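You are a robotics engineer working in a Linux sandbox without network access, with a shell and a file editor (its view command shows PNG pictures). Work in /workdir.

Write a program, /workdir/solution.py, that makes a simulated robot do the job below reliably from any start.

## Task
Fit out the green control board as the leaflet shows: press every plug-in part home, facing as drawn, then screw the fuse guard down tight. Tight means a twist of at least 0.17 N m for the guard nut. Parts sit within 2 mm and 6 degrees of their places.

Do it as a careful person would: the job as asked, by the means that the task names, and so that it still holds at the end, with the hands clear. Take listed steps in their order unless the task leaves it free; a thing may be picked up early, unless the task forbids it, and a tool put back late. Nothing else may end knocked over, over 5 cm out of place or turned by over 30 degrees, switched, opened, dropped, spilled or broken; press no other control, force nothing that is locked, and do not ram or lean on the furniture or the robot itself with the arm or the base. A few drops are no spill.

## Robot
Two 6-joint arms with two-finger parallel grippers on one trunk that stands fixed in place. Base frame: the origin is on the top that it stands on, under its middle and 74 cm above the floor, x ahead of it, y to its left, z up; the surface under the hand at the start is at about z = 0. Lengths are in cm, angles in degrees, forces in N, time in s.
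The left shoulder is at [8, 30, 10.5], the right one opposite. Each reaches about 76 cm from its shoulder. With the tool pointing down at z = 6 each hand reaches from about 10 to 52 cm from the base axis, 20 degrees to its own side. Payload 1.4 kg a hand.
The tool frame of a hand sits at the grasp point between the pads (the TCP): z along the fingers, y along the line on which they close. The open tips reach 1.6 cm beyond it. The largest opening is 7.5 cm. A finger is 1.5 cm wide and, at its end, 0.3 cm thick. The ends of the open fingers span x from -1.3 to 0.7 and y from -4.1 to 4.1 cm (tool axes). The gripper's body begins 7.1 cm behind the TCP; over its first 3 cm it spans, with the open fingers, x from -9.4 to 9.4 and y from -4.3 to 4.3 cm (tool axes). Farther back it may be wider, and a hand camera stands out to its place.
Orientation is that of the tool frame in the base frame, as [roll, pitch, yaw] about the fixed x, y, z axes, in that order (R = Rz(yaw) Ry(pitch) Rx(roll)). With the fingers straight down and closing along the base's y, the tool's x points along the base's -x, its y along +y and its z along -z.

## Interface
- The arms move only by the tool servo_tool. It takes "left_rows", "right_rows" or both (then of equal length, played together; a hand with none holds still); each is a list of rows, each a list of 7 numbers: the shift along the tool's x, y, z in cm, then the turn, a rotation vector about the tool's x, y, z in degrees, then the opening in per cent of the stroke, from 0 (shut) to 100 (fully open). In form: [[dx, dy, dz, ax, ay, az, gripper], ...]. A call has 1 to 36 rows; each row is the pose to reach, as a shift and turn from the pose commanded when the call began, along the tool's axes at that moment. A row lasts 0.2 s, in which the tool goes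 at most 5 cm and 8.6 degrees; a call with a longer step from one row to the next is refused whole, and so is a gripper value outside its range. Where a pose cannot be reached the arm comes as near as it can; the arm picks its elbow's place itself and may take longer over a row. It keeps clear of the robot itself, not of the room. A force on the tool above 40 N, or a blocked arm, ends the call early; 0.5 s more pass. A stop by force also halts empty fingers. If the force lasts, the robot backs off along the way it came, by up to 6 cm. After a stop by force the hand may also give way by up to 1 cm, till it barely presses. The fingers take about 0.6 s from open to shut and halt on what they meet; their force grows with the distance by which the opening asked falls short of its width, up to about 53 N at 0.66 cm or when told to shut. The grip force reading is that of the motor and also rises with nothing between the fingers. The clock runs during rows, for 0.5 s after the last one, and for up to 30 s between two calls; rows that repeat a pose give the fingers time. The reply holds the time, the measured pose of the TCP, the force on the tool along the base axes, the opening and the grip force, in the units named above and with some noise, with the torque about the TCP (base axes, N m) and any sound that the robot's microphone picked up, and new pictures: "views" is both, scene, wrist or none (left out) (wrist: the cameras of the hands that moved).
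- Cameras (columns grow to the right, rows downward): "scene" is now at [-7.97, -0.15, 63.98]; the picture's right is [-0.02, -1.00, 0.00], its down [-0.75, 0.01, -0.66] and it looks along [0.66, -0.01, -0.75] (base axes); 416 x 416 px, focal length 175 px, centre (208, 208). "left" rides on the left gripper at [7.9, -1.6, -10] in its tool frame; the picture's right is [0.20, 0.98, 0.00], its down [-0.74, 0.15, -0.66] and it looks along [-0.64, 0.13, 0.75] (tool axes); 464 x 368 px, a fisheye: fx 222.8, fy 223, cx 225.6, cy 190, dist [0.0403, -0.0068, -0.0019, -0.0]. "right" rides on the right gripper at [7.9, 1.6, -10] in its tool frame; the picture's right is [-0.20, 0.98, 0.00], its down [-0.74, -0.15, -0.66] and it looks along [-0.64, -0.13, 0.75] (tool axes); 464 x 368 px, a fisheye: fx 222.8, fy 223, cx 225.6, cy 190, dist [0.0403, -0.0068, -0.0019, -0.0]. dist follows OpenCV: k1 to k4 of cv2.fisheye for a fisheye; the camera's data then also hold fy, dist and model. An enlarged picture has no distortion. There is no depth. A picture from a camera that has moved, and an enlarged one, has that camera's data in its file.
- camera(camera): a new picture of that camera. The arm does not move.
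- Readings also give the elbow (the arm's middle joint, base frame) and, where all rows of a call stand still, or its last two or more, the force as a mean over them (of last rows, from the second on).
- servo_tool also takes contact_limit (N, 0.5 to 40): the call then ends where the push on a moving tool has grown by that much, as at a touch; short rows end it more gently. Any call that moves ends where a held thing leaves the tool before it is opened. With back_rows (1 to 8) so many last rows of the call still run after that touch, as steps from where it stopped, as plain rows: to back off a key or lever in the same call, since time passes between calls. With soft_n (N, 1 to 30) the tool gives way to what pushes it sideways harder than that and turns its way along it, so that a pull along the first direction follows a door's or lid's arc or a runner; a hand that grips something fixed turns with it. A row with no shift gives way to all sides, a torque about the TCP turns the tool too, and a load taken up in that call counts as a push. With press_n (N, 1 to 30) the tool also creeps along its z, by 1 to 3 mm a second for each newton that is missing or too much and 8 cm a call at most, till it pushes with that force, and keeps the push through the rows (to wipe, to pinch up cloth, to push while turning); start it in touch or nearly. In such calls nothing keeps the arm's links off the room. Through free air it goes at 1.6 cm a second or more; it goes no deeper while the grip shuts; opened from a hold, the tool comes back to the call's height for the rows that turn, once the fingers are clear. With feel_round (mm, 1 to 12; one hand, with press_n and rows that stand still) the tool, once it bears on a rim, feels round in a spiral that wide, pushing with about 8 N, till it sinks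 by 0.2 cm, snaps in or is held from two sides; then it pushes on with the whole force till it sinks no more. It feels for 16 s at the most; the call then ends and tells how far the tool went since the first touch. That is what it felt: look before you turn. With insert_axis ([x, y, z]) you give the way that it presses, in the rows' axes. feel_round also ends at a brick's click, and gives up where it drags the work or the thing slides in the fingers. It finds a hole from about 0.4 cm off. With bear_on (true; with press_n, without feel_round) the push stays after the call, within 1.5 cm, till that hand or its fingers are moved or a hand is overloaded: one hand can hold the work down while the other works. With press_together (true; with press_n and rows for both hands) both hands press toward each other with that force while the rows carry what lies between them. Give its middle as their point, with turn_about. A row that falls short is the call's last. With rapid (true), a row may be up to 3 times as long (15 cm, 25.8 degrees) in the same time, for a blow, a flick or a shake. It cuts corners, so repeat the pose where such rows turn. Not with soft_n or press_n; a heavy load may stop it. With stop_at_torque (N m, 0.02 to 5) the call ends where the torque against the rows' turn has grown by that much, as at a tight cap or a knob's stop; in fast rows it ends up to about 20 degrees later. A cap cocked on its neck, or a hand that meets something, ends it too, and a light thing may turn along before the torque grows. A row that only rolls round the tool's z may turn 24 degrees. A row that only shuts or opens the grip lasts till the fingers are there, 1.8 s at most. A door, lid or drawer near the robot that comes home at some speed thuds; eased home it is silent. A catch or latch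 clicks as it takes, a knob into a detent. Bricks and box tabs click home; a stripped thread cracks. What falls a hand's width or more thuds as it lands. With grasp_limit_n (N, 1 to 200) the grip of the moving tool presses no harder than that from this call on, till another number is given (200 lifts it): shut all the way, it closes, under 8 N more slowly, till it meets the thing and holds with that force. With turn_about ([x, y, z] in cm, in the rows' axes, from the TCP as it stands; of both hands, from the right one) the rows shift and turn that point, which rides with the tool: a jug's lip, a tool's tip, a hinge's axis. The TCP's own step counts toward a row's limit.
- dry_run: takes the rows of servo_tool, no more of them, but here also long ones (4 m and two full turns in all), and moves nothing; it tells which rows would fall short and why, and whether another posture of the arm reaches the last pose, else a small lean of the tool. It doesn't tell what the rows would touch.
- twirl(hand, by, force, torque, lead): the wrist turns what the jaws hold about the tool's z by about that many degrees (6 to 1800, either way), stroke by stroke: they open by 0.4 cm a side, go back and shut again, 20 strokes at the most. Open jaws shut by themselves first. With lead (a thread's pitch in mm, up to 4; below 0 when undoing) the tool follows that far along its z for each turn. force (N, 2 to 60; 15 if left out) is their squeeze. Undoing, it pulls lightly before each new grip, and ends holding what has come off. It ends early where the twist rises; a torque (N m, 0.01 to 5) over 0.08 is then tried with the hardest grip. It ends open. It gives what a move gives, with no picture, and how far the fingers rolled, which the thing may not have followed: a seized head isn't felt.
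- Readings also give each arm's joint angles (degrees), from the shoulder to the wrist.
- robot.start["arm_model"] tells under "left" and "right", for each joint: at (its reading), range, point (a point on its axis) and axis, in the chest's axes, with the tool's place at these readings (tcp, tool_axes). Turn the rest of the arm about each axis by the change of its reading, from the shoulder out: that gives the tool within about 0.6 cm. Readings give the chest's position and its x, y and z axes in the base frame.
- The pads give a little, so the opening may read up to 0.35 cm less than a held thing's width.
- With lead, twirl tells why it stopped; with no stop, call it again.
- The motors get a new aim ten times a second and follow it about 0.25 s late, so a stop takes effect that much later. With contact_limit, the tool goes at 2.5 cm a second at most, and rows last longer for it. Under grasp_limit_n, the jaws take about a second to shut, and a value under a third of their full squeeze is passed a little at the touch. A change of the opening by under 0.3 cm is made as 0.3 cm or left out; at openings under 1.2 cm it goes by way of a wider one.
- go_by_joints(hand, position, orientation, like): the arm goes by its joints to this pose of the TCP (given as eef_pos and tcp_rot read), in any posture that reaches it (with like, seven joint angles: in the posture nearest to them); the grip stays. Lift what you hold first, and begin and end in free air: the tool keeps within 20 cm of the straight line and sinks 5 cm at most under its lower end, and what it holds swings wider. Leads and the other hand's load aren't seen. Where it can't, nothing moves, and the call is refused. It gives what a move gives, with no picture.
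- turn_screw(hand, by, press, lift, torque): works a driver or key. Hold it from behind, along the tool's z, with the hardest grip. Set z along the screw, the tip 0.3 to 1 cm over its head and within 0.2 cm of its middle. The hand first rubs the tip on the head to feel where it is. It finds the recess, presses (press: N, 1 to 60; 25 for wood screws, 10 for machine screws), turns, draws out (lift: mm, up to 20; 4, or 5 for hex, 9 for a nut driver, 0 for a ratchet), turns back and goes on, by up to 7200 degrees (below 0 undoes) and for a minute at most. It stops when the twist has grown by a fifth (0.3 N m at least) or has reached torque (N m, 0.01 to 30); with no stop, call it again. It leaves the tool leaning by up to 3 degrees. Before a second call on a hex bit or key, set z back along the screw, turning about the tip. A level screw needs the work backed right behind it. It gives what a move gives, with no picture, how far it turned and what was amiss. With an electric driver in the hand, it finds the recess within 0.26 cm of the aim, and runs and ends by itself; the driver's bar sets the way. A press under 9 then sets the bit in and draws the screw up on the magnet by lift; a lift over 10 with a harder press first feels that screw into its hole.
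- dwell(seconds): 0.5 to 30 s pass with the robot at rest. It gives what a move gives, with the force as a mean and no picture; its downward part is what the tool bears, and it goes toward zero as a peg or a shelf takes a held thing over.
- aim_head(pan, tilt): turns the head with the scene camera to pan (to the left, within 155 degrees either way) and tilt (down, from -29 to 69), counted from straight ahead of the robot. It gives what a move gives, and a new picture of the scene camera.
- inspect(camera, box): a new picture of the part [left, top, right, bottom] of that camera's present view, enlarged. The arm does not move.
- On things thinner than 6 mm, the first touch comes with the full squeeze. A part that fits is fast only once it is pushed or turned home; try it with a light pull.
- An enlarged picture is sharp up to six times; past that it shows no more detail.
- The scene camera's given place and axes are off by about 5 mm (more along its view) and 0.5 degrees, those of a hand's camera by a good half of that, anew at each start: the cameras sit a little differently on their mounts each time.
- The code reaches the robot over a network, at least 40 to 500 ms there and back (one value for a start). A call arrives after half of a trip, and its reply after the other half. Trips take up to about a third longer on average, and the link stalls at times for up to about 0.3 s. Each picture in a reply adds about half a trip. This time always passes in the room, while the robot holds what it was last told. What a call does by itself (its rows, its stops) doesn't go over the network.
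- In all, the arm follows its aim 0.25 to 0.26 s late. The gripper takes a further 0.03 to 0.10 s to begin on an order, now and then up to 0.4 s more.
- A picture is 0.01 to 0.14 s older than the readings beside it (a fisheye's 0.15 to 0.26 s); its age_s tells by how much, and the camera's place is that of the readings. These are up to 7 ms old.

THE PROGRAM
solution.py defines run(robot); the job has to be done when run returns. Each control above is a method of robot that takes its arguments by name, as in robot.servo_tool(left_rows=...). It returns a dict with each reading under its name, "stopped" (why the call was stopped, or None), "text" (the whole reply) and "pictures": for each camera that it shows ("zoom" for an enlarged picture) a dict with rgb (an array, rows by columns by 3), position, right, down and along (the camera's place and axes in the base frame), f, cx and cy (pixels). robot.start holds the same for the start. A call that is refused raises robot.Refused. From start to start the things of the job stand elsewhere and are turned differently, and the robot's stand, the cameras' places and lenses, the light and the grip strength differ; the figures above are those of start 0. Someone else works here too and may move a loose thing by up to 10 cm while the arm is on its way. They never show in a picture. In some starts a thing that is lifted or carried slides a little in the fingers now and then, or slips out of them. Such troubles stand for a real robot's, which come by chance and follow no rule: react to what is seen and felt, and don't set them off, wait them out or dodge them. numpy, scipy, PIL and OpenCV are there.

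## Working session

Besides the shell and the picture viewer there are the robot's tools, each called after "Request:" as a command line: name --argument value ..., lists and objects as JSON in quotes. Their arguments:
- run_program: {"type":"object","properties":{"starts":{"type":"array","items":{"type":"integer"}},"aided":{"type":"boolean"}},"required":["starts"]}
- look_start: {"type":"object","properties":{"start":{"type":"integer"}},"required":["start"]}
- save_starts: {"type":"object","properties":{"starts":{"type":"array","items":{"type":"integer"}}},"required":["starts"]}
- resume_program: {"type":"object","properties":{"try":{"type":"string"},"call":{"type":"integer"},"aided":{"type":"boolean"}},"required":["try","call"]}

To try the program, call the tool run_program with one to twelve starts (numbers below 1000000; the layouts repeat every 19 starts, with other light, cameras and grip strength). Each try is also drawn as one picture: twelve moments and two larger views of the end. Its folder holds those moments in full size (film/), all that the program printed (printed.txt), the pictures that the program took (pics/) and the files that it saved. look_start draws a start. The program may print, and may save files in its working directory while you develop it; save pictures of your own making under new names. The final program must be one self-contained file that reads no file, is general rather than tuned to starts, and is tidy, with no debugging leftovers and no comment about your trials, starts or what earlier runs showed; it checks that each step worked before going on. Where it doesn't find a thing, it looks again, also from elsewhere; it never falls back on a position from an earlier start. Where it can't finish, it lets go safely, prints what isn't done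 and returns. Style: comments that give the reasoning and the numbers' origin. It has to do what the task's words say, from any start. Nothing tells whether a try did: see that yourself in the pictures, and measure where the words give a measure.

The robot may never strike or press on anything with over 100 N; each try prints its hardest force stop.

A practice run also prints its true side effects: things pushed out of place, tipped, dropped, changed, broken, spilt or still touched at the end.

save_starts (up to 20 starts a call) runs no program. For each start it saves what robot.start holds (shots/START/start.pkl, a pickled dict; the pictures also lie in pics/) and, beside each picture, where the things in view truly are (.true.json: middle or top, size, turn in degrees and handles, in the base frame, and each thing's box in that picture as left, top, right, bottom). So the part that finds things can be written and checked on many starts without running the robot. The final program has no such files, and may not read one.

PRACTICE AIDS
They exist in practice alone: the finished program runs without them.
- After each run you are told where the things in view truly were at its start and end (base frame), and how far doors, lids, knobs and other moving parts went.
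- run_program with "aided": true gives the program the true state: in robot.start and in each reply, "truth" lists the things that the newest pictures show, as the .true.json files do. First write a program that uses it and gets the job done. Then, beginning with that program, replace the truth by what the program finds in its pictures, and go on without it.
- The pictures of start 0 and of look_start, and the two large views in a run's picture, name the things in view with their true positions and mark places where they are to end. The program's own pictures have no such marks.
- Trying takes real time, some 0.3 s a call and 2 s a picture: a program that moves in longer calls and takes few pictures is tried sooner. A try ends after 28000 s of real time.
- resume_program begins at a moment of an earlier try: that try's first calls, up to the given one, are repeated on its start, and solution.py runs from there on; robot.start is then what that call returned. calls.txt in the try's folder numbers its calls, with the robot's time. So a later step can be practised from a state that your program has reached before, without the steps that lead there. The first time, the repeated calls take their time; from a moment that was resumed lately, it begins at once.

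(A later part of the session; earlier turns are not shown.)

```bash
cd /workdir; cat src/l_job.py
```

```text
# ----------------------------------------------------------------------------------------------
# The job
# ----------------------------------------------------------------------------------------------

class Job(Cell):
    def __init__(self, robot):
        super().__init__(robot)
        self.done = 0
        self.surveys = 0

    def lacking(self):
        """The parts that should be lying about."""
        names = [name for name, _ in STEPS]
        for thing in self.things:
            if thing.name in names and (not thing.loose or self.holder(thing)):
                names.remove(thing.name)
        return names

    # ------------------------------------------------------------------ taking hold

    def take(self, arm, thing, grasp):
        """Close a hand on a part that lies, or that the other hand offers. False: it lies otherwise than thought."""
        giver = self.holder(thing)
        arm.opening = float(grasp.wide)
        run_in, tool = grasp.dip + 0.9, thing.frame @ grasp.frame
        self.travel(arm, arm.joints_for(tool @ shift(z=-run_in - 2.1)))
        approach = Approach(arm, tool, tool[:3, 2])
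        for near in (False, True):
            # The giver's fingers are where the part is, however far off the two arms' readings are from each other.
            hands = [arm.fingers] + ([(giver.fingers[0], thing.frame @ giver.grasp.frame)] if giver else [])
            expected, views = thing.frame, close_ups(arm, thing, thing.frame, 0.5)
            moved = self.follow(thing, views, expected, self.around(thing.middle, thing) + hands, (0.3, 0.3, 0.3, 2, 2, 2))
            trace("take", thing.middle - carry(expected, thing.shape.middle), moved)
            if (moved > (0.9, 14)).any():
                if giver:
                    giver.grasp = replace(giver.grasp, frame=inverse(thing.frame) @ expected @ giver.grasp.frame)
                thing.sharp = False
                arm.slide(tool @ shift(z=-run_in - 2.1))
                return False
            tool = thing.frame @ grasp.frame
            if not near:
                approach.settle(tool @ shift(z=-run_in), 0.25)
        aside, short = approach.run(tool, run_in)
        if aside > 0.18:
            arm.slide(tool, 0.5)
        elif short > 0.12:
            arm.lean(short * tool[:3, 2])
        reached = inverse(tool) @ arm.tool
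        trace("arrived", reached[:3, 3], gap(arm.tool, tool)[1], arm.force)
        if norm(reached[:3, 3]) > 0.35:
            raise Trouble(f"the fingers don't get round the {thing.name}")
        arm.grip(0)
        trace("shut", arm.width, grasp.width)
        if not -0.5 < arm.width - grasp.width < 0.3:
            arm.grip(grasp.wide)
            raise Trouble(f"the fingers missed the {thing.name}")
        arm.held, arm.grasp = thing, replace(grasp, frame=grasp.frame @ shift(reached[0, 3], 0, reached[2, 3]))
        if giver:
            self.let_go(giver)
        else:
            arm.slide(shift(z=3) @ arm.tool, 1.0)
            for other in self.things:
                other.sharp = False
        self.look_in_hand(arm)
        return True

    def let_go(self, arm):
        """Open a hand no more than needed, and draw it off along its fingers."""
        arm.held = None
        arm.grip(arm.grasp.wide)
        arm.slide(arm.tool @ shift(z=-arm.grasp.dip - 2), 0.9)

    def bring(self, thing, costs_at_end):
        """Get a part into a hand, with a grasp that will do for what comes then. Gives that arm and the pose's index."""
        for _ in range(7):
            holder, holds = self.holder(thing), grasps(thing.name)
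            if holder:
                holds = Grasp.joined([holds, replace(holder.grasp, cost=0.0)[None]])
            elif not thing.sharp:
                self.examine(thing, min(self.arms, key=lambda arm: norm(arm.base[:3, 3] - thing.middle)))
            for clutter in (True, False):
                terrain = self.terrain(thing, clutter=clutter)
                starts = {arm: np.full(len(holds.cost), np.inf) if holder else pick_costs(arm, thing, holds, terrain)
                          for arm in self.arms}
                if holder:
                    starts[holder][-1] = 0
                ends = {arm: costs_at_end(arm, holds, terrain) for arm in self.arms}
                chain, joints = self.workable(thing, holds, chains(holds, starts, {a: ends[a][0] for a in ends}), terrain)
                trace("plan", thing.name, *[f"{h.name} {starts[h].min():.1f} {ends[h][0].min():.1f}" for h in ends])
                if chain:
                    break
            else:
                raise Trouble(f"no way is found to hold the {thing.name}")
            arm = chain[0][0]
            if not holder:
                self.take(arm, thing, holds[chain[0][1]])
            elif len(chain) == 1:
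                return arm, ends[arm][1][-1]
            else:
                self.travel(arm, joints, terrain)
                if self.look_in_hand(arm)[0]:
                    self.take(arm.other, thing, holds[chain[1][1]])
        raise Trouble(f"the {thing.name} doesn't come to lie well in a hand")

    def workable(self, thing, holds, options, terrain):
        """The first chain for which the arms have room, and where its first hand-over would be."""
        for cost, chain in options[:40]:
            arm, first = chain[0]
            if not self.holder(thing):
                joints = arm.joints_for(thing.frame @ holds.frame[first])
                if Bulk(arm.base, joints, holds.wide[first]).own_room(terrain) < 0.5:
                    continue
            meetings = [meeting(giver, holds[a], holds[b], terrain) for (giver, a), (_, b) in zip(chain, chain[1:])]
            if all(joints is not None for joints in meetings):
                trace("chain", cost, *[f"{h.name} w {holds.width[i]:.1f} dip {holds.dip[i]:.1f} z {holds.frame[i, :3, 2].round(1)}" for h, i in chain])
                return chain, (meetings or [None])[0]
        return None, None

    # ------------------------------------------------------------------ fitting a part

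    def see_seat(self, arm, views, seat, height):
        """A seat's pose as a hand's camera sees the board round it, which takes out what is left of the arm's error."""
        place = carry(self.board.frame @ seat, height * Z)
        others = self.around(place, self.board) + [arm.fingers] + ([arm.held.model] if arm.held else [])
        fit = Fit(views, *self.board.model, others, 0.45, (0.3, 0.3, 0.3, 0.4, 0.4, 0.4), pivot=place)
        trace_fit("seat", fit)
        trace("board off", fit.pivot - place, spin_of(fit.frame @ inverse(self.board.frame)))
        if fit.support < 0.25:
            raise Trouble("the board doesn't show round the seat")
        return fit.frame @ seat

    def line_up(self, arm, seat):
        """Measure the held part and its seat in the same pictures. Gives the seat's pose; None if the part has moved."""
        same, views = self.look_in_hand(arm, 2.5)
        return self.see_seat(arm, views, seat, entry(arm.held.name)) if same else None

    def put_in(self, arm, seat):
        """Fit the held part. False: it has moved in the fingers, so how to hold it needs planning anew."""
        thing, top, place = arm.held, entry(arm.held.name), self.board.frame @ seat
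        finish = {"standoff": self.slide_on, "guard": self.lay_on, "nut": self.screw_on}.get(thing.name, self.press_home)

        def over(height):
            return shift(z=height) @ place @ arm.grasp.frame

        self.travel(arm, arm.joints_for(over(top + 2.8)))
        approach = Approach(arm, over(top), -Z)
        for _ in range(3):
            approach.run(over(top + 1.2))
            place = self.line_up(arm, seat)
            if place is None:
                return False
            approach.settle(over(top + 0.5), 0.12)
            # Each touch lands within about a millimetre, which is also about what the holes forgive.
            for _ in range(6 if thing.name == "guard" else 3):
                aside, short = approach.run(over(top - 0.3), 0.8, 3.5)
                trace_off("tap", arm, place)
                if short < 0.08 and aside < 0.3 or aside < 0.07 and thing.name != "guard":
                    break
            if short > 0.08 and thing.name != "guard":
                arm.feel(8)
                trace_off("felt", arm, place)
            if finish(arm, seat, place):
                break
            arm.relax()
            arm.slide(over(top + 1.2))
        else:
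            raise Trouble(f"the {thing.name} doesn't go in")
        self.let_go(arm)
        self.check_fitted(arm, thing, seat)
        return True

    def press_home(self, arm, seat, place):
        """Plug-in parts take up to 30 N, and snap as they go home."""
        self.link.heard = ""
        for force in (16, 25, 32):
            arm.press(force, arm.load[:3, 3])
            trace_off("press", arm, place)
            if "snap" in self.link.heard:
                arm.relax()
                return True
            # Pins that are still on top of the socket are not to be forced.
            if offset(arm, place)[2] > entry(arm.held.name) - 0.22:
                break
        return False

    def slide_on(self, arm, seat, place):
        """A standoff slides freely down its stud."""
        if norm(offset(arm, place)[:2]) > 0.35:
            return False
        arm.slide(shift(z=-offset(arm, place)[2] - 0.2) @ arm.tool, 0.6)
        trace_off("slid", arm, place)
        if offset(arm, place)[2] > 0.2:
            arm.press(6, arm.load[:3, 3])
            trace_off("press", arm, place)
            arm.relax()
        return offset(arm, place)[2] < 0.3 and norm(offset(arm, place)[:2]) < 0.45

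    def lay_on(self, arm, seat, place):
        """If only one of the guard's holes has found its stud, swing the guard about that till the other does."""
        for swing_by in (2.5, 3.5, 4.5, 0):
            arm.slide(shift(z=-offset(arm, place)[2]) @ arm.tool, 0.4)
            views = self.look_in_hand(arm, 2.5)[1]
            place = self.see_seat(arm, views, seat, 0.4)
            holes = carry(arm.load, [(x, 0, 0) for x, _ in STUDS])
            heights = holes[:, 2] - place[2, 3]
            trace_off("guard", arm, place)
            trace("ends", heights)
            if heights.max() < 0.55 and norm(offset(arm, place)[:2]) < 0.3:
                arm.relax()
                return True
            if heights.min() > 0.8 or not swing_by:
                return False
            aim = arm.tool_at(arm.aim)
            arm.play(arm.joints_for(np.array([turned_about(aim, spin(a * Z), holes[heights.argmin()])
                                              for a in swing_by * np.sin(np.linspace(0, 2 * np.pi, 25)[1:])])))

    def screw_on(self, arm, seat, place):
        return False

    def check_fitted(self, arm, thing, seat):
        """See that a part has stayed in its seat now that the hand is off it."""
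        thing.frame = self.board.frame @ seat
        views = close_ups(arm, thing, thing.frame, 2.5)
        place = self.see_seat(arm, views, seat, 0)
        others = self.around(thing.middle, thing) + [arm.fingers]
        fit = Fit(views, thing.shape, place, others, 0.5, (0.04, 0.04, 0.5, 3, 3, 3))
        trace_fit("seated", fit)
        off = inverse(place) @ fit.frame
        trace("seated", off[:3, 3], spin_of(off))
        if fit.support < 0.25 or off[2, 3] > 0.45:
            raise Trouble(f"the {thing.name} hasn't stayed in its seat")
        thing.loose = False

    def step(self, name, seat):
        held = [arm.held for arm in self.arms if arm.held and arm.held.name == name]
        lying = [thing for thing in self.things if thing.name == name and thing.loose]
        if not lying:
            raise Trouble(f"no {name} is in sight")
        thing = (held or sorted(lying, key=lambda t: self.board.distance(t.middle)))[0]
        seats = seat @ thing.shape.alike
        # A round part is fitted the way up that it is drawn, but turned as suits the hand.
        seats = seats[::2] if len(seats) > 2 else seats
        arm, index = self.bring(thing, lambda arm, holds, terrain: seat_costs(
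            arm, name, self.board.frame @ seats, holds, terrain))
        return self.put_in(arm, seats[index])

    def put_down(self, arm):
        """Set the held part down on a free patch of the table near the hand."""
        thing, terrain = arm.held, self.terrain()
        lowest = max(carry(inverse(arm.grasp.frame), thing.shape.corners)[:, 2].max(), TIP)
        spots = np.c_[CHANCE.uniform((15, -50), (50, 50), (3000, 2)), np.full(3000, lowest + 0.3)]
        turns = Rotation.from_euler("z", CHANCE.uniform(0, 360, (3000, 1)), degrees=True).as_matrix()
        tools = pose(turns @ spin(180 * Y), spots)
        free = arm.leeway(arm.joints_for(shift(z=6) @ tools)) > 8
        room = sum(terrain.over(spots * [1, 1, 0], thing.shape.reach + more) >= 0 for more in (1, 2.5, 4))
        costs = np.where(free & (room > 0), np.abs(arm.joints_for(tools) - arm.joints).max(1) / 60 - room, np.inf)
        for tool in tools[likeliest(costs, 40, 0.1)]:
            if Bulk(arm.base, arm.joints_for(shift(z=1.5) @ tool), arm.grasp.wide).room(terrain) > 1:
                self.travel(arm, arm.joints_for(shift(z=6) @ tool))
                arm.slide(tool)
                thing.frame, thing.sharp = arm.load, False
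                return self.let_go(arm)
        raise Trouble(f"there is no free place for the {thing.name}")

    def back_off(self):
        """Stop pushing, see what the hands still hold, and draw them out of where they are."""
        terrain = self.terrain()
        for arm in sorted(self.arms, key=lambda arm: bool(arm.held)):
            if arm.held and arm.width < arm.grasp.width - 0.55:
                arm.held = None
            if arm.held:
                rise = 1.5 - terrain.over(arm.bulk().points, 0.5).min()
                if rise > 0:
                    arm.relax()
                    arm.slide(shift(z=min(rise, 7)) @ arm.tool)
            elif arm.bulk().room(terrain, arm.other.bulk()) < 1.2:
                arm.relax()
                if arm.opening < arm.width:
                    arm.grip(arm.width + 0.9)
                arm.slide(arm.tool @ shift(z=-3.5))

    def recover(self, troubles):
        """Make a new start on a step. A hold gets one more chance; then the part is set down and found anew."""
        self.back_off()
        for arm in self.arms:
            if arm.held and troubles % 2 == 0:
                self.put_down(arm)
        if not any(arm.held for arm in self.arms):
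            self.survey(self.lacking())

    def achieve(self, name, seat):
        troubles, shaken = 0, False
        for _ in range(12):
            trace("STEP", name, troubles)
            try:
                if shaken:
                    self.recover(troubles)
                shaken = False
                if self.step(name, seat):
                    return True
            except Trouble as trouble:
                trace("TROUBLE", trouble)
                troubles, shaken = troubles + 1, True
                if troubles == PATIENCE:
                    break
        return False

    def run(self):
        self.begin()
        self.survey(self.lacking())
        for name, seat in STEPS:
            if not self.achieve(name, seat):
                print("not done:", name)
                break
        self.park()


PATIENCE = 7


def offset(arm, place):
    """Where the held part is from a pose, in the base's axes."""
    return arm.load[:3, 3] - place[:3, 3]


def run(robot):
    Job(robot).run()
```

```bash
cd /workdir; cat src/k_cell.py
```

```text
# ----------------------------------------------------------------------------------------------
# The work place: both arms, and what is known of the things in it
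# ----------------------------------------------------------------------------------------------

class Cell:
    def __init__(self, robot):
        self.link = Link(robot)
        self.arms = left, right = [Arm(self.link, name) for name in BASES]
        left.other, right.other = right, left
        self.board, self.things = None, []
        self.ground, self.clutter = Terrain(FOOTING), []
        self.head_error, self.barred = np.eye(4), []

    def holder(self, thing):
        return next((arm for arm in self.arms if arm.held is thing), None)

    def lying(self):
        return [thing for thing in self.things if not self.holder(thing)]

    def models(self, *without):
        return [thing.model for thing in self.lying() if thing not in without]

    def terrain(self, *without, clutter=True):
        return Terrain(self.models(*without) + self.clutter * clutter, self.ground)

    def firm(self, thing):
        """What a part may be lying on."""
        return Terrain([t.model for t in self.lying() if t is not thing and (not t.loose or t.name == "guard")])

    # ------------------------------------------------------------------ going about

    def travel(self, arm, joints, terrain=None):
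        """Go to some joint angles. The other arm gets out of the way first, unless it holds something."""
        terrain, other = terrain or self.terrain(), arm.other
        if not other.held and np.abs(other.joints - AWAY)[1:].max() > 6:
            self.go(other, AWAY, terrain)
        self.go(arm, joints, terrain)

    def go(self, arm, joints, terrain):
        way = arm.route(joints, terrain, arm.other.bulk()) if arm.leeway(joints) > 0 else None
        if way is None:
            raise Trouble(f"the {arm.name} arm has no free way")
        trace("go", arm.name, len(way), joints)
        for step in way:
            arm.glide(step)

    def park(self, pan=0):
        terrain = self.terrain()
        for arm in self.arms:
            joints = AWAY + [pan * np.sign(arm.base[1, 3]), 0, 0, 0, 0, 0]
            if np.abs(arm.joints - joints).max() > 6:
                self.go(arm, joints, terrain)

    def look_from(self, arm, joints, costs, terrain, low=CEILING - 1):
        """Go to the cheapest of these postures that has room."""
        order = np.argsort(costs)[:600]
        for few in np.split(order, range(20, len(order), 20)) if len(order) else []:
            bulk = arm.bulk(joints[few])
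            roomy = few[(bulk.room(terrain) > 2) & (bulk.points[..., 2].min(1) > low)]
            if len(roomy):
                return self.travel(arm, joints[roomy[0]], terrain)
        raise Trouble(f"the {arm.name} hand has nowhere to look from")

    # ------------------------------------------------------------------ seeing from the head

    def overview(self):
        """The table as the head sees it, enlarged five times, from the arms' feet to the far edge."""
        side = self.link.robot.start["pictures"]["scene"]["rgb"].shape[0] // 5
        tiles = [self.link.enlarge("scene", (u, v, u + side, v + side))
                 for v in (128, 128 + side) for u in range(0, 5 * side, side)]
        trace_keep("tiles", tiles)
        return panorama(tiles, 5, self.head_error)

    def strangeness(self, view):
        balls = []
        for arm in self.arms:
            bulk = arm.bulk()
            balls += [*zip(bulk.balls, RADII + 0.3), *((point, 1.8) for point in bulk.points)]
        strangeness = Strangeness(view, FOOTING + [thing.model for thing in self.lying()], balls)
        self.ground = Terrain(FOOTING, strangeness.keep_out)
        return strangeness

    def begin(self):
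        """Raise the arms, find the board, and learn the arms' errors from it."""
        for arm in self.arms:
            arm.find_aim()
            arm.glide(arm.joints - [0, 20, 0, 0, 0, 0])
            arm.glide(AWAY)
        for pan in (0, 25, -25):
            self.link.call("aim_head", pan=pan, tilt=58)
            view = self.overview()
            fit = find_fixture(view, "board", FOOTING)
            trace_fit("board", fit)
            if fit.support > 0.5:
                break
        else:
            raise Trouble("the board is nowhere to be seen")
        self.board = Thing("board", laid_flat(view, fit.frame))
        self.things = [self.board]
        self.things += [Thing(name, laid_flat(view, find_fixture(view, name, FOOTING + self.models()).frame))
                        for name in ("rack", "tray")]
        self.strangeness(view)
        calibration = Calibration(self.arms, self.board)
        for arm in self.arms:
            self.calibrate(arm, calibration)

    def calibrate(self, arm, calibration):
        board, terrain, been, greys = self.board, self.terrain(), [], []
        for opening in (7, 1.5, 3, 7, 2, 4, 7):
            joints, sights = lookouts(arm, board.middle, (28, 30), 50)
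            # Each posture should differ from the earlier ones in as many joints as may be.
            novelty = np.min([np.sqrt(np.abs(joints - j) @ np.diag([2, 1, 1, 1, 1.5, 0.5])).sum(1) for j in been]
                             or [-sights[:, 2]], 0)
            arm.opening = opening
            # Till the errors are known, the hand may be 4 cm from where it is read.
            self.look_from(arm, joints, -novelty, terrain, CEILING + 4)
            been.append(arm.joints)
            view = arm.look(board.middle, 17)
            pixels = grid(40, view.size[0] / 40).reshape(-1, 2) + view.size / 2
            bare = view.cast(pixels, self.models() + [arm.fingers])[1] < 0
            bare &= self.ground.over(view.on_level(pixels), 0.1) > -0.1
            if bare.sum() > 100:
                greys.append(mat_colour(sample(view.rgb, pixels[bare]) * arm.grey))
                arm.grey = np.median(greys, 0)
                view = View(view.picture, view.camera, arm.grey)
            yaw = np.degrees(np.arctan2(board.frame[1, 0], board.frame[0, 0]))
            guess = find_flat(view, board.shape, FLAT_SIGNS["board"], [arm.fingers], board.middle[:2], (6, 6),
                              yaw + np.arange(-9, 10, 3))
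            fit = Fit([view], board.shape, guess, [arm.fingers], 1.5, (2, 2, 2, 5, 5, 5))
            fit = Fit([view], board.shape, fit.frame, [arm.fingers], 0.6, (2, 2, 2, 5, 5, 5))
            trace_fit("calibration", fit)
            if fit.support > 0.45:
                calibration.add(arm, fit)
            if opening < 5:
                fit = Fit([arm.look(carry(arm.tool, -Z), 4.5)], *arm.fingers, reach=0.6, spread=(0.4,) * 3 + (0.6,) * 3,
                          pivot=arm.tool[:3, 3])
                trace_fit("fingers", fit)
                if fit.support > 0.3:
                    calibration.add(arm, fit)
            calibration.solve()
        if calibration.count(arm) < 3:
            raise Trouble(f"the {arm.name} hand's camera doesn't find the board")

    def survey(self, wanted, pan=0):
        """Find the loose things anew, from the head. wanted: the parts that should be lying about."""
        self.park(pan)
        self.link.call("aim_head", pan=0, tilt=58)
        view = self.overview()
        self.things = [self.board] + [t for t in self.things if t.name in PARTS and (not t.loose or self.holder(t))]
        # The board doesn't move, so where it seems to, the head's camera is off.
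        fit = Fit([view], *self.board.model, self.models(self.board), 1.5, (0.6,) * 6, pivot=view.eye)
        trace_fit("head", fit)
        error = self.board.frame @ inverse(fit.frame)
        self.head_error, view.camera = error @ self.head_error, error @ view.camera
        for name in ("rack", "tray"):
            fit = find_fixture(view, name, FOOTING + self.models())
            trace(name, fit.support, fit.frame[:3, 3])
            if fit.support > 0.3:
                self.things.append(Thing(name, laid_flat(view, fit.frame)))
        if "guard" in wanted:
            fit = find_guard(view, self.models(), Terrain(self.models()))
            if fit and fit.support > 0.4:
                self.things.append(Thing("guard", fit.frame))
        strangeness = self.strangeness(view)
        self.things += strangeness.parts([name for name in wanted if name != "guard"], self.barred)
        self.clutter = [(LUMP, shift(x, y)) for x, y, _ in strangeness.clutter()]
        trace_view("survey", view, self.models() + self.clutter)
        trace("survey", *[f"{t.name} {t.middle.round(1)}" for t in self.things])

    # ------------------------------------------------------------------ seeing from a hand

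    def around(self, point, *without):
        return [thing.model for thing in self.lying()
                if thing not in without and norm(thing.middle - point) < thing.shape.reach + 12]

    def examine(self, thing, arm):
        """Look at a part from two sides and learn its pose, and that of whatever may be in the fingers' way."""
        terrain, views, guard = self.terrain(), [], thing.name == "guard"
        for _ in range(2):
            joints, sights = lookouts(arm, thing.middle, (24, 30) if guard else (19, 28), 50)
            rays = unit(sights)
            costs = np.abs(joints - arm.joints).max(1) / 70 + 3 * (1 + rays[:, 2]) + norm(sights) / 5
            if views:
                apart = np.degrees(np.arccos(rays @ unit(thing.middle - views[0].eye)))
                costs += np.abs(apart - 38) / 6
            self.look_from(arm, joints, costs, terrain)
            views.append(arm.look(thing.middle, thing.shape.reach + 3.5))
        near = [t for t in self.lying() if t is not thing and t is not self.board and t.name not in FIXTURES and t.loose
                and norm(t.middle - thing.middle) < min(thing.shape.reach, 3) + t.shape.reach + 3]
        others, firm = self.around(thing.middle, thing, *near), self.firm(thing)
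        if guard:
            fit = Fit(views, *thing.model, others, 1.2, (1, 1, 0.5, 2, 2, 4), slack=0.1)
        else:
            fit = recognise(views, thing.shape, thing.middle, 1.6, others, [thing.frame], slack=0.12, terrain=firm)
        trace_fit("examine " + thing.name, fit)
        if fit.support < 0.42 or fit.merit < 1:
            self.barred.append((thing.name, thing.middle))
            raise Trouble(f"there is no {thing.name} where the head saw one")
        for view, seen in zip(views, fit.frames):
            view.camera = fit.frame @ inverse(seen) @ view.camera
        thing.place(fit.frame)
        for fixture in self.things:
            if fixture.name in ("rack", "tray") and fixture.distance(thing.middle) < 4:
                fit = Fit(views, *fixture.model, self.around(thing.middle, fixture), 0.7, (0.4, 0.4, 0.2, 0.2, 0.2, 0.7),
                          pivot=thing.middle)
                trace_fit(fixture.name, fit)
                fixture.frame = shift(z=-fit.pivot[2] + carry(inverse(fit.frame), fit.pivot)[2]) @ fit.frame
        for neighbour in near:
            if neighbour.name != "guard" and all(v.inside(v.project(neighbour.middle), 10) for v in views):
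                fit = recognise(views, neighbour.shape, neighbour.middle, 1.0, self.around(thing.middle, neighbour),
                                [neighbour.frame], count=5, terrain=firm)
                trace_fit("neighbour " + neighbour.name, fit)
                if fit.support > 0.4:
                    neighbour.frame = fit.frame
                    self.rest(neighbour)
        self.follow(thing, views, thing.frame, self.around(thing.middle, thing), (0.2,) * 3 + (4,) * 3)
        self.rest(thing)
        thing.sharp = True

    def rest(self, thing):
        """A part neither floats nor sinks in, which is surer than the height that the pictures give."""
        firm, points = self.firm(thing), carry(thing.frame, skin(thing.shape))
        sunk, afloat = -firm.over(points, -0.3).min(), firm.over(points, 0.2).min()
        trace("rest", thing.name, sunk, afloat)
        thing.frame = shift(z=sunk if 0 < sunk < 0.7 else -afloat if 0 < afloat < 0.6 else 0) @ thing.frame

    def follow(self, thing, views, guess, others, spread, axes=None):
        """Fit a part near a guess. Gives how far from it the part is, in cm and degrees.

        Some parts differ only in a stripe or a pin when turned, so what each view says of that adds up.
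        """
        # A wide search may settle on the wrong edges, so it has to do clearly better than a narrow one.
        narrow, wide = (Fit(views, thing.shape, guess, others, reach, spread, axes) for reach in (0.18, 0.7))
        first = wide if wide.merit > narrow.merit + 0.25 and wide.support > narrow.support + 0.04 else narrow
        fits = {a: Fit(views, thing.shape, first.frame @ turn(a * Z), others, 0.3, spread, axes) if a else first
                for a in thing.facings}
        for a, fit in fits.items():
            thing.facings[a] += fit.merit
        best = max(thing.facings, key=thing.facings.get)
        fit = fits[best]
        trace("facings", thing.name, *thing.facings.values(), "narrow", narrow.support, narrow.merit, "wide", wide.support, wide.merit)
        thing.facings = {(a - best) % 360: merit for a, merit in thing.facings.items()}
        thing.frame = fit.frame
        if fit.support < 0.5 and thing.name != "guard":
            again = recognise(views, thing.shape, thing.middle, 1.2, others, [fit.frame], depth=0.3)
            trace("again", fit.support, fit.merit, again.support, again.merit)
            if again.merit > fit.merit + 1.2 and again.support > fit.support + 0.1:
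                fit = again
                thing.place(fit.frame)
        trace_fit("follow " + thing.name, fit, guess)
        if fit.support < 0.3:
            raise Trouble(f"the {thing.name} isn't where it should be")
        return np.array([norm(thing.middle - carry(guess, thing.shape.middle)), thing.shape.differ(guess, thing.frame)])

    def look_in_hand(self, arm, margin=0.0):
        """Measure how a hand holds its part. The pads keep it centred and square between them.

        Gives whether it lies much as thought, and the views.
        """
        thing, tool = arm.held, arm.tool
        if arm.width < arm.grasp.width - 0.55:
            arm.held = None
            raise Trouble(f"the {thing.name} has slipped out")
        views = close_ups(arm, thing, arm.load, margin)
        others = self.around(tool[:3, 3]) + [a.fingers for a in self.arms]
        moved = self.follow(thing, views, arm.load, others, (0.2, 0.1, 0.2, 2, 4, 2), tool[:3, :3])
        trace("in hand", (thing.middle - carry(arm.load, thing.shape.middle)) @ tool[:3, :3], spin_of(thing.frame @ inverse(arm.load)) @ tool[:3, :3])
        arm.correct_grasp(arm.load, thing.frame)
        return (moved < (0.4, 8)).all(), views


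LUMP = Shape([box("print", (1, 1), (0, 3))])


def close_ups(arm, thing, frame, margin):
    """Views of a part that is thought to be at a pose. Of the guard it is the ends that count."""
    if thing.name == "guard":
        return [arm.look(carry(frame, (x, 0, 0.4)), 3.5 + margin) for x, _ in STUDS]
    return [arm.look(carry(frame, thing.shape.middle), thing.shape.reach + 0.8 + margin)]


def laid_flat(view, frame):
    """The pose that looks the same in a far view and lies on the table."""
    yaw = np.degrees(np.arctan2(frame[1, 0], frame[0, 0]))
    return pose(spin(yaw * Z), view.on_level(view.project(frame[:3, 3])))
```

```bash
cd /workdir; cat src/i_plan.py src/g_room.py src/c_models.py
```

```text
# ----------------------------------------------------------------------------------------------
# Planning how to hold a part. Costs are in points; a hand-over counts as much as a poor grasp.
# ----------------------------------------------------------------------------------------------

HAND_OVER = 4.0


@dataclass
class Grasp:
    """One way to hold a part or, with arrays, many."""
    frame: np.ndarray  # the tool's pose in the part's frame
    centre: np.ndarray  # the middle of what the pads touch, in the part's frame
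    width: np.ndarray
    wide: np.ndarray  # the opening to come and go with
    dip: np.ndarray  # how far the tips reach past the nearest point of the part
    cost: np.ndarray

    def __getitem__(self, index):
        return Grasp(*(np.asarray(field)[index] for field in vars(self).values()))

    @staticmethod
    def joined(batches):
        return Grasp(*(np.concatenate(fields) for fields in zip(*(vars(batch).values() for batch in batches))))


def faces(shape, axis):
    """The shape as two pads see it that close along an axis, in cells of a millimetre.

    Gives the cells' places, how far out the shape reaches in each toward either pad, and the same for
    only those faces that may be squeezed: the flats of its body, and not pins, loop or antenna.
    """
    points = skin(shape, 0.09)
    out = np.outer([1, -1], points @ axis)
    firm = np.zeros(out.shape, bool)
    for solid in shape.solids:
        if np.ptp(solid.corners, axis=0).prod() > 0.8:
            inside = (points @ solid.planes[:, :3].T + solid.planes[:, 3]).max(1) < 0.02
            firm |= inside & (out > np.outer([1, -1], solid.corners @ axis).max(1, keepdims=True) - 0.03)
    plane = swing(Z, axis)[:, :2]
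    cells, index = np.unique(np.round(points @ plane / 0.1), axis=0, return_inverse=True)
    reach, flats = np.full((2, 2, len(cells)), -9.0)
    for side in (0, 1):
        np.maximum.at(reach[side], index, out[side])
        np.maximum.at(flats[side], index[firm[side]], out[side, firm[side]])
    return 0.1 * cells @ plane.T, reach, flats


@lru_cache(None)
def grasps(name):
    """All sound ways to hold a part, in steps of 15 degrees and 3 mm."""
    shape, batches = PARTS[name], []
    axes = {"guard": [Y], "nut": [Z] + [r @ X for r in TURNS[1:12:2]]}
    for axis in axes.get("nut" if name == "standoff" else name, [X, Y, Z]):
        cells, reach, flats = faces(shape, axis)
        for flip, tilt in ((flip, tilt) for flip in (1, -1) for tilt in range(0, 360, 15)):
            along = spin(tilt * axis) @ (X if abs(axis[2]) > 0.5 else -Z)
            if name == "guard" and abs(along[2]) < 0.8:
                continue
            rotation = np.column_stack([np.cross(flip * axis, along), flip * axis, along])
            x, z = cells @ rotation[:, 0], cells @ along
            count = min(int(np.ptp(x) / 0.6) + 1, 8)
            aside, dip = (a.ravel() for a in np.meshgrid(np.arange(-count, count + 1) * 0.3, np.arange(0.7, 2.7, 0.3)))
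            tx, tz = shape.middle @ rotation[:, 0] + aside, z.min() + dip - TIP
            depth = on_pad(x - tx[:, None], z - tz[:, None])
            # Whatever comes within a millimetre of the pads may end up between them.
            outmost = np.where(depth[:, None] > -0.1, reach, -9).max(2)
            touch = (depth > 0) & (flats >= outmost[..., None] - 0.04).all(1)
            weights = touch / np.maximum(touch.sum(1, keepdims=True), 1)
            cx, cz = weights @ x, weights @ z
            # The patch should lie well inside the pad, and be wide enough that the part can't swivel.
            hold = on_pad(cx - tx, cz - tz)
            spread = np.sqrt(np.maximum(weights @ (x * x + z * z) - cx ** 2 - cz ** 2, 0))
            middle = flip * (outmost[:, 0] - outmost[:, 1]) / 2
            centre = np.c_[cx, middle, cz] @ rotation.T
            cost = (10 * np.maximum(0.42 - hold, 0) + 4 * np.maximum(0.45 - spread, 0)
                    + 0.4 * norm(np.cross(centre - shape.middle, axis)) + 2 * (outmost.sum(1) < 0.6)
                    + 2 * np.maximum(dip - 1.6, 0))  # deep between the fingers, a part lies in their shadow
            batch = Grasp(pose(rotation, np.c_[tx, middle, tz] @ rotation.T), centre, outmost.sum(1),
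                          np.maximum(outmost.sum(1) + 0.9, 1.7), dip, cost)
            batches.append(batch[(touch.sum(1) > 8) & (hold > 0.17) & (spread > 0.2)])
    return Grasp.joined(batches)


def likeliest(costs, count, noise=2.0):
    """The indices of some of the cheapest, shuffled a little so that they aren't all alike."""
    order = np.argsort(costs + CHANCE.uniform(0, noise, len(costs)))[:count]
    return order[np.isfinite(costs[order])]


def grasp_costs(arm, frames, holds, terrain, costs, lift):
    """What it costs to have these grasps on a part at the best of some poses, and which pose that is.

    The hand has to be able to back off along its fingers, and to rise by lift. Tips that brush
    what is under them do no harm, so 1.5 mm less room will do there than beside them.
    """
    tools = (frames[:, None] @ holds.frame).reshape(-1, 4, 4)
    costs = np.where(tools[:, 2, 2] < -0.55, costs.ravel(), np.inf)
    tried = np.flatnonzero(np.isfinite(costs))
    tools, held = tools[tried], holds[tried % len(holds.cost)]
    backed = tools @ pose(None, np.outer(-held.dip - 3, Z))
    free = np.min([arm.leeway(arm.joints_for(t)) for t in (tools, backed, shift(z=lift) @ tools)], 0)
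    clear = terrain.over(carry(tools, hand_points(ENDS, held.wide)), 0.1).min(-1) > 0
    guess = np.where(clear & (free > 3), costs[tried] + 0.15 * np.maximum(14 - free, 0), np.inf)
    best = likeliest(guess, 2000)
    tools, held = tools[best], held[best]
    tips = np.min([terrain.room(carry(tools, hand_points(TIPS, opening)), (0.1, 0.2, 0.3, 0.5), 0.15)
                   for opening in (held.width, held.wide)], 0)
    rest = terrain.room(carry(tools, hand_points(REST, held.wide)), (0.5, 1.2))
    costs = np.full(len(costs), np.inf)
    costs[tried[best]] = np.where((tips > 0.09) & (rest > 0.4), guess[best] + 16 * (0.5 - tips) ** 2 + 1.2 - rest, np.inf)
    costs = costs.reshape(len(frames), -1)
    return costs.min(0), costs.argmin(0)


def slant(frames, holds):
    """How many degrees the tool leans from straight down."""
    return np.degrees(np.arccos(np.clip(-(frames[:, None] @ holds.frame)[..., 2, 2], -1, 1)))


def pick_costs(arm, thing, holds, terrain):
    frames = thing.frame[None]
    return grasp_costs(arm, frames, holds, terrain, holds.cost + (slant(frames, holds) / 45) ** 2, 3)[0]


def seat_costs(arm, name, seats, holds, terrain):
    """A push should go along the fingers and through the part's middle. A nut has to lie on the tool's axis."""
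    lean = slant(seats, holds)
    costs = holds.cost + (lean / 24) ** 2 + 1.5 * norm(holds.centre[:, :2])
    if name == "nut":
        off = norm(carry(inverse(holds.frame), [PARTS[name].middle])[:, 0, :2])
        costs = np.where((lean < 8) & (off < 0.25), costs + 4 * off, np.inf)
    return grasp_costs(arm, seats, holds, terrain, np.where(lean < 40, costs, np.inf), entry(name) + 2)


def entry(name):
    """How high over its seat a part is when it first meets its socket or stud."""
    return {"standoff": STUD_TOP - PCB_TOP, "guard": STUD_TOP - PCB_TOP - 3.4,
            "nut": STUD_TOP - PCB_TOP - 3.8}.get(name, -PINS[0])


def pair_costs(first, second):
    """For each of some grasps and each of some others: the cost of having both hands on the part at once."""
    i, j = np.nonzero(first.frame[:, :3, 2] @ second.frame[:, :3, 2].T < 0.3)
    for points in (ENDS, np.vstack([TIPS, REST])):
        room = np.min([hand_clearance(carry(inverse(a.frame) @ b.frame, hand_points(points, b.width)),
                                      a.width[:, None], a.wide[:, None]).min(-1, initial=9)
                       for a, b in ((first[i], second[j]), (second[j], first[i]))], 0)
        i, j, room = (a[room > 0.17] for a in (i, j, room))
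    costs = np.full((len(first.cost), len(second.cost)), np.inf)
    costs[i, j] = HAND_OVER + 14 * np.maximum(0.55 - room, 0) ** 2
    return costs


def chains(holds, starts, ends):
    """Ways from a first grasp to a last, as lists of (arm, index), the cheapest first.

    starts and ends give each arm's cost for each grasp. A tool can lean only some 35 degrees near
    the table, so a part that lies the wrong way up goes from hand to hand, once or twice.
    """
    found = []
    for arm in starts:
        costs = starts[arm] + ends[arm]
        found += [(costs[i], [(arm, i)]) for i in likeliest(costs, 12, 0.2)]
    for twice in (False, True):
        if min([cost for cost, _ in found], default=99) < (1 + twice) * HAND_OVER + 3:
            break
        for arm in starts:
            first = likeliest(starts[arm], 30 if twice else 80)
            middle = likeliest(holds.cost, 200, 8.0) if twice else likeliest(ends[arm.other], 4000 // max(len(first), 8))
            last = likeliest(ends[arm], 40) if twice else middle
            if not len(first) or not len(last):
                continue
            costs = starts[arm][first, None] + pair_costs(holds[first], holds[middle])
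            if twice:
                onward = pair_costs(holds[middle], holds[last]) + ends[arm][last]
                costs += holds.cost[middle] + onward.min(1)
            else:
                costs += ends[arm.other][middle]
            for i, j in zip(*np.unravel_index(likeliest(costs.ravel(), 25, 0.8), costs.shape)):
                chain = [(arm, first[i]), (arm.other, middle[j])]
                found.append((costs[i, j], chain + [(arm, last[onward[j].argmin()])] if twice else chain))
    return sorted(found, key=lambda pair: pair[0])


ROTATIONS = Rotation.random(30000, CHANCE).as_matrix()


@lru_cache(None)
def offering_poses(arm):
    """Poses of the tool between the arms, low enough that a part which slips doesn't fall far."""
    tools = pose(ROTATIONS, CHANCE.uniform((15, -15, 10), (42, 15, 24), (len(ROTATIONS), 3)))
    return tools[np.minimum(*[arm.leeway(arm.joints_for(tools @ shift(z=z))) for z in (0, -5)]) > 8]


def meeting(arm, offered, taken, terrain):
    """The joint angles at which a hand can offer a part to the other one; None if there are none."""
    tools = offering_poses(arm)
    theirs = tools @ inverse(offered.frame) @ taken.frame
    joints = [arm.joints_for(tools), arm.other.joints_for(theirs),
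              arm.other.joints_for(theirs @ shift(z=-taken.dip - 3))]
    free = np.min([a.leeway(j) for a, j in zip((arm, arm.other, arm.other), joints)], 0)
    costs = np.where(free > 7, 0.1 * np.maximum(22 - free, 0) + 0.08 * tools[:, 2, 3], np.inf)
    for i in likeliest(costs, 25, 0.3):
        giver, taker = Bulk(arm.base, joints[0][i], offered.wide), Bulk(arm.other.base, np.array(joints)[1:, i], taken.wide)
        high = min(giver.points[..., 2].min(), taker.points[..., 2].min()) > CEILING
        if high and giver.room(terrain) > 2 and (taker.room(terrain, giver, hands=False) > 2).all():
            return joints[0][i]
    return None


def lookouts(arm, point, distances, lean):
    """Joint angles at which the hand's camera sees a point from between two distances, from up to lean off upright.

    Also gives the lines of sight. The point shows in the picture's upper half, clear of the fingers.
    """
    rays = ROTATIONS @ unit([0, -0.38, 1])
    steep = -rays[:, 2] > np.cos(np.radians(lean))
    sights = rays[steep] * CHANCE.uniform(*distances, (steep.sum(), 1))
    joints = arm.joints_for(pose(ROTATIONS[steep], point - sights) @ inverse(arm.mount))
    free = arm.leeway(joints) > 6
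    return joints[free], sights[free]


# ----------------------------------------------------------------------------------------------
# The room that the hands and arms take
# ----------------------------------------------------------------------------------------------

# Palm, motor, camera stalk and camera, as boxes in the tool's frame that serve for either hand.
BODY = np.array([((-9.6, -4.4, -9.2), (0.9, 4.4, -6.0)), ((-8, -3.6, -20), (-0.8, 3.6, -9)),
                 ((-1, -2.6, -12.8), (9, 2.6, -11.3)), ((6.5, -3.7, -12.7), (10.7, 3.7, -8.2))])
# Balls round the arm: the link that carries each, its place on that link and its radius.
BALLS = [*[(1, (0, 0, z), 4.6) for z in (2, 6, 10, 14, 18, 22)], (2, (0, 0, 0), 6.5),
         *[(2, (0.17 * z - 4.3, 0, z), 5.5) for z in (2, 7, 12, 17)], (2, (0, 0, 21), 4.5),
         (3, (0, 0, 0), 4.5), *[(4, (x, 0, 0), 4.0) for x in (-4.5, 0, 4.5)]]
RADII = np.array([radius for _, _, radius in BALLS])
UPPER, LOWER = slice(0, 10), slice(7, None)


def fin(z):
    """A finger's back edge, inner face and outer face at these z."""
    return [np.interp(-z, -FIN[:, 0], FIN[:, i]) for i in (1, 2, 3)]


def on_pad(x, z):
    """How far inside the outline of a finger's pad a place is."""
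    return np.minimum(np.minimum(FIN_FRONT - x, 0.78 * (x - fin(z)[0])), TIP - z)


def hand_clearance(points, shut, wide):
    """How far points in a tool's frame are from that hand, while its fingers go between two openings."""
    x, y, z = np.moveaxis(points, -1, 0)
    across = np.maximum(shut / 2 - np.abs(y), np.abs(y) - wide / 2 - fin(z)[2])
    room = np.maximum(np.maximum(-on_pad(x, z), FIN[-1, 0] - z), across)
    for low, high in BODY:
        sides = [np.maximum(a - v, v - b) for v, a, b in zip((x, y, z), low, high)]
        room = np.minimum(room, np.maximum(np.maximum(sides[0], sides[1]), sides[2]))
    return room


def fin_points(heights, spacing):
    """Points on the outer faces and the edges of the shut fingers, each with the side that it is on."""
    points = []
    for z in heights:
        back, inner, outer = fin(z)
        row = np.linspace(back, FIN_FRONT, int((FIN_FRONT - back) / spacing) + 2)
        points += [(x, outer, z) for x in row] + [(x, inner, z) for x in (row if z == TIP else row[[0, -1]])]
    return np.array([(x, side * y, z, side) for side in (-1, 1) for x, y, z in points])


def body_points(spacing):
    points = Shape([box("finger", (b - a)[:2], (a[2], b[2]), (a + b)[:2] / 2) for a, b in BODY]).skin(spacing)
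    return np.c_[points, np.zeros(len(points))]


ENDS = fin_points([TIP, 0.4, -1.2], 9)
TIPS = fin_points(np.linspace(TIP, -2.2, 10), 0.5)
REST = np.vstack([fin_points([-3, -3.9, -4.7, -5.4], 1.1), body_points(2.6)])
WHOLE = np.vstack([fin_points([TIP, 0.4, -0.8, -2], 1.1), REST])


def hand_points(points, opening):
    """Those points with the fingers this far open; for many openings, a set for each."""
    return points[:, :3] + np.multiply.outer(np.multiply.outer(np.asarray(opening) / 2, points[:, 3]), Y)


class Bulk:
    """An arm in one posture or many, with what its hand holds (points in the tool's frame)."""

    def __init__(self, base, joints, opening, load=np.zeros((0, 3))):
        frames = links(base, joints)
        self.tool, self.opening = frames[-1], opening
        self.balls = np.concatenate([carry(frames[link], [place]) for link, place, _ in BALLS], -2)
        self.points = carry(self.tool, np.vstack([hand_points(WHOLE, opening), load]))

    def from_balls(self, balls, radii):
        squares = ((self.points ** 2).sum(-1)[..., None] + (balls ** 2).sum(-1)[..., None, :]
                   - 2 * self.points @ np.swapaxes(balls, -1, -2))
        return (np.sqrt(np.maximum(squares.min(-2), 0)) - radii).min(-1)

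    def own_room(self, terrain):
        """The room between the hand and its own arm, and between the forearm and what is on the table."""
        return np.minimum(self.from_balls(self.balls[..., UPPER, :], RADII[UPPER]),
                          (terrain.over(self.balls[..., LOWER, :], 5.0) - RADII[LOWER]).min(-1))

    def room(self, terrain, other=None, hands=True):
        """All the room that it has, up to 2.5 cm."""
        rooms = [terrain.room(self.points, (0.5, 1.2, 2.5)), self.own_room(terrain)]
        if other is not None:
            apart = norm(self.balls[..., None, :] - other.balls[..., None, :, :]) - RADII[:, None] - RADII
            rooms += [apart.min((-1, -2)), self.from_balls(other.balls, RADII), other.from_balls(self.balls, RADII)]
        if other is not None and hands:
            rooms += [hand_clearance(carry(inverse(a.tool), b.points), a.opening, a.opening).min(-1)
                      for a, b in ((self, other), (other, self))]
        return np.min(rooms, 0)


# ----------------------------------------------------------------------------------------------
# The things of the job, as measured in close pictures. Each part's frame has the board's axes when
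# it faces as the leaflet draws it (x to the right, y away, z up) and its origin on its underside.
# ----------------------------------------------------------------------------------------------

PINS = (-0.82, 0)
TURNS = [spin(a * Z) for a in range(15, 360, 15)]


def fuse(colour):
    blades = [box("steel", (0.08, 0.8), PINS, (0, y)) for y in (-0.82, 0.82)]
    return Shape([box(colour, (0.9, 2.9), (0, 2.11), radius=0.12), *blades], [spin(180 * Z)])


def plug():
    def ring(a):
        return [(r * np.cos(a), y, 1.79 + r * np.sin(a))
                for r, y in [0.73, 0] + 0.23 * np.array([(np.cos(b), np.sin(b)) for b in np.arange(6) * np.pi / 3])]
    loop = [Solid(ring(a) + ring(a + np.pi / 4), "red") for a in np.arange(4) * np.pi / 4]
    return Shape([box("red", (2.6, 1.4), (0, 1.77), radius=0.14), *loop,
                  box("steel", (0.08, 0.64), PINS, (-0.6, 0)), box("steel", (0.64, 0.08), PINS, (0.6, 0))])


def guard():
    arc = [0.5 * np.array([np.cos(a), np.sin(a)]) + (9.5, 1.6) for a in np.arange(4) * np.pi / 6]
    plate = Solid([(i * x, j * y, z) for x, y in arc for i in (-1, 1) for j in (-1, 1) for z in (0, 0.4)], "amber")
    return Shape([plate, *[rod("hole", 0.76, (-0.01, 0.41), (x, 0), 12) for x, _ in STUDS]], [spin(180 * Z)])


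STUDS = [(-8.72, 5.0), (8.72, 5.0)]
PCB_TOP, SOCKET_TOP, STUD_TOP = 1.44, 2.4, 6.0
PARTS = {
    **{f"{colour} fuse": fuse(colour) for colour in ("yellow", "green", "orange", "blue")},
    "driver": Shape([box("black", (1.82, 2.11), (0, 0.38)), box("purple", (2.0, 2.6), (0.38, 0.55)),
                     box("purple", (1.6, 1.7), (0.55, 1.83), (0, 0.25)),
                     box("white", (1.47, 0.48), (0.55, 0.71), (0, -0.98), 0.05),
                     *[box("pins", (0.08, 1.9), PINS, (x, 0)) for x in (-0.76, 0.76)]]),
    "relay": Shape([box("black", (2.8, 2.8), (0, 2.5), radius=0.12), box("white", (2.46, 0.5), (2.5, 2.51), (0, -1)),
                    box("print", (2.0, 1.4), (2.5, 2.51), (0, 0.25)), box("brass", (0.64, 0.08), PINS, (0, 0.82)),
                    *[box("brass", (0.08, 0.64), PINS, at) for at in ((0, -0.85), (-0.85, 0), (0.85, 0))]]),
    "arming plug": plug(),
    "radio": Shape([box("white", (3.4, 2.2), (0, 1.5), radius=0.14), rod("black", 0.43, (1.5, 2.94), (1.24, 0.68), 12),
                    box("pins", (2.0, 0.08), PINS, (0, 0.5)), box("pins", (0.55, 0.08), PINS, (-0.8, -0.6))]),
    "processor": Shape([box("black", (4.35, 1.85), (0, 0.69)), box("blue", (5.57, 2.2), (0.69, 0.86)),
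                        box("steel", (2.0, 1.6), (0.86, 1.19), (1.2, 0), 0.04),
                        box("black", (0.8, 0.8), (0.86, 0.96), (-0.7, 0)),
                        box("steel", (1.25, 1.08), (0.86, 1.42), (-2.26, 0), 0.1),
                        *[box("pins", (4.0, 0.08), PINS, (0, y)) for y in (-0.76, 0.76)]]),
    "standoff": Shape([rod("white", 1.3, (0, 3.4)), rod("hole", 0.64, (-0.01, 3.41), sides=12)],
                      TURNS + [r @ spin(180 * X) for r in (np.eye(3), *TURNS)]),
    "guard": guard(),
    "nut": Shape([rod("brass", 2.25, (0.5, 1.5), sides=20), rod("brass", 1.3, (0, 0.5)),
                  rod("hole", 0.66, (-0.01, 1.51), sides=12)], TURNS),
}

# The sockets in the order of the leaflet's steps: part, place on the board, size.
SOCKETS = [("yellow fuse", (-5.4, 5), (1.4, 3.3)), ("green fuse", (-1.8, 5), (1.4, 3.3)),
           ("orange fuse", (1.8, 5), (1.4, 3.3)), ("blue fuse", (5.4, 5), (1.4, 3.3)),
           *[("driver", (x, -0.2), (2.2, 2.6)) for x in (-8.8, -4.6, -0.4)],
           *[("relay", (x, -0.2), (3.0, 3.0)) for x in (4.0, 8.8)],
           ("arming plug", (7.6, -5.4), (2.8, 1.6)), ("radio", (0.8, -5.4), (3.4, 2.2)),
           ("processor", (-6.6, -5.4), (4.8, 2.2))]
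# Then the standoffs stand on the board, the guard on them and the nuts on the guard.
STEPS = ([(name, shift(*at, SOCKET_TOP)) for name, at, _ in SOCKETS]
         + [("standoff", shift(*at, PCB_TOP)) for at in STUDS] + [("guard", shift(0, STUDS[0][1], PCB_TOP + 3.4))]
         + [("nut", shift(*at, PCB_TOP + 3.8)) for at in STUDS])

FIXTURES = {
    "board": Shape([box("steel", (26, 17.2), (0, 0.6), radius=0.1), box("pcb", (22, 16.4), (PCB_TOP - 0.16, PCB_TOP)),
                    *[box("black", size, (PCB_TOP, SOCKET_TOP), at) for _, at, size in SOCKETS],
                    *[box(name.split()[0], (2.62, 2.82), (PCB_TOP, PCB_TOP + 0.01), at) for name, at, _ in SOCKETS[:4]],
                    # A stud's shank mirrors the board; only its thread shows an outline.
                    *[rod("print", 0.6, (PCB_TOP, 5), at, 8) for at in STUDS],
                    *[rod("steel", 0.6, (5, STUD_TOP), at, 12) for at in STUDS],
                    *[rod("print", 0.54, (PCB_TOP, 2.14), at, 6)
                      for at in ((-2.2, -4), (-2.2, -6.6), (4.4, -4.6), (4.4, -6.2))]]),
    "rack": Shape([box("wood", (19.6, 22.4), (0, 1.1)),
                   *[box("pink", np.add(size, 0.45), (1.1, 2.1), at) for (_, _, size), at in zip(SOCKETS, [
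                       (-6.7, 8.55), (-2.23, 8.55), (2.23, 8.55), (6.7, 8.55), (-6.08, 2.85), (0, 2.85), (6.08, 2.85),
                       (-6.28, -2.85), (0, -2.85), (6.28, -2.85), (4.55, -8.55), (-4.55, -8.55)])]]),
    "tray": Shape([box("wood", (21, 15), (0, 1.1)), *[box("cream", (1, 6), (1.1, 2.1), (x, 3.7)) for x in (-5.6, 5.6)],
                   *[rod("cream", 0.55, (1.1, 2.3), (x, -3.9), 8) for x in (-7.3, -2.3)]]),
}

# A finger's sections, from pictures by the other hand: z, its back edge in x, and its inner and
# outer face beyond half the opening. Its front edge is straight.
FIN = np.array([(1.58, -0.53, 0.03, 0.30), (0.9, -1.17, 0.03, 0.44), (-0.2, -2.16, 0.05, 0.60),
                (-2.2, -3.97, 0.18, 1.15), (-3.7, -5.37, 0.27, 1.83), (-5.2, -9.3, 0.34, 2.38), (-6.4, -9.6, 0.4, 2.46)])
FIN_FRONT, TIP, STROKE = 0.53, 1.58, 7.5


@lru_cache(None)
def fingers(opening):
    solids = []
    for side in (-1, 1):
        rings = [[(x, side * (opening / 2 + y), z) for x in (FIN_FRONT, back) for y in faces] for z, back, *faces in FIN]
        solids += [Solid(a + b, "finger") for a, b in zip(rings, rings[1:])]
    return Shape(solids)
```

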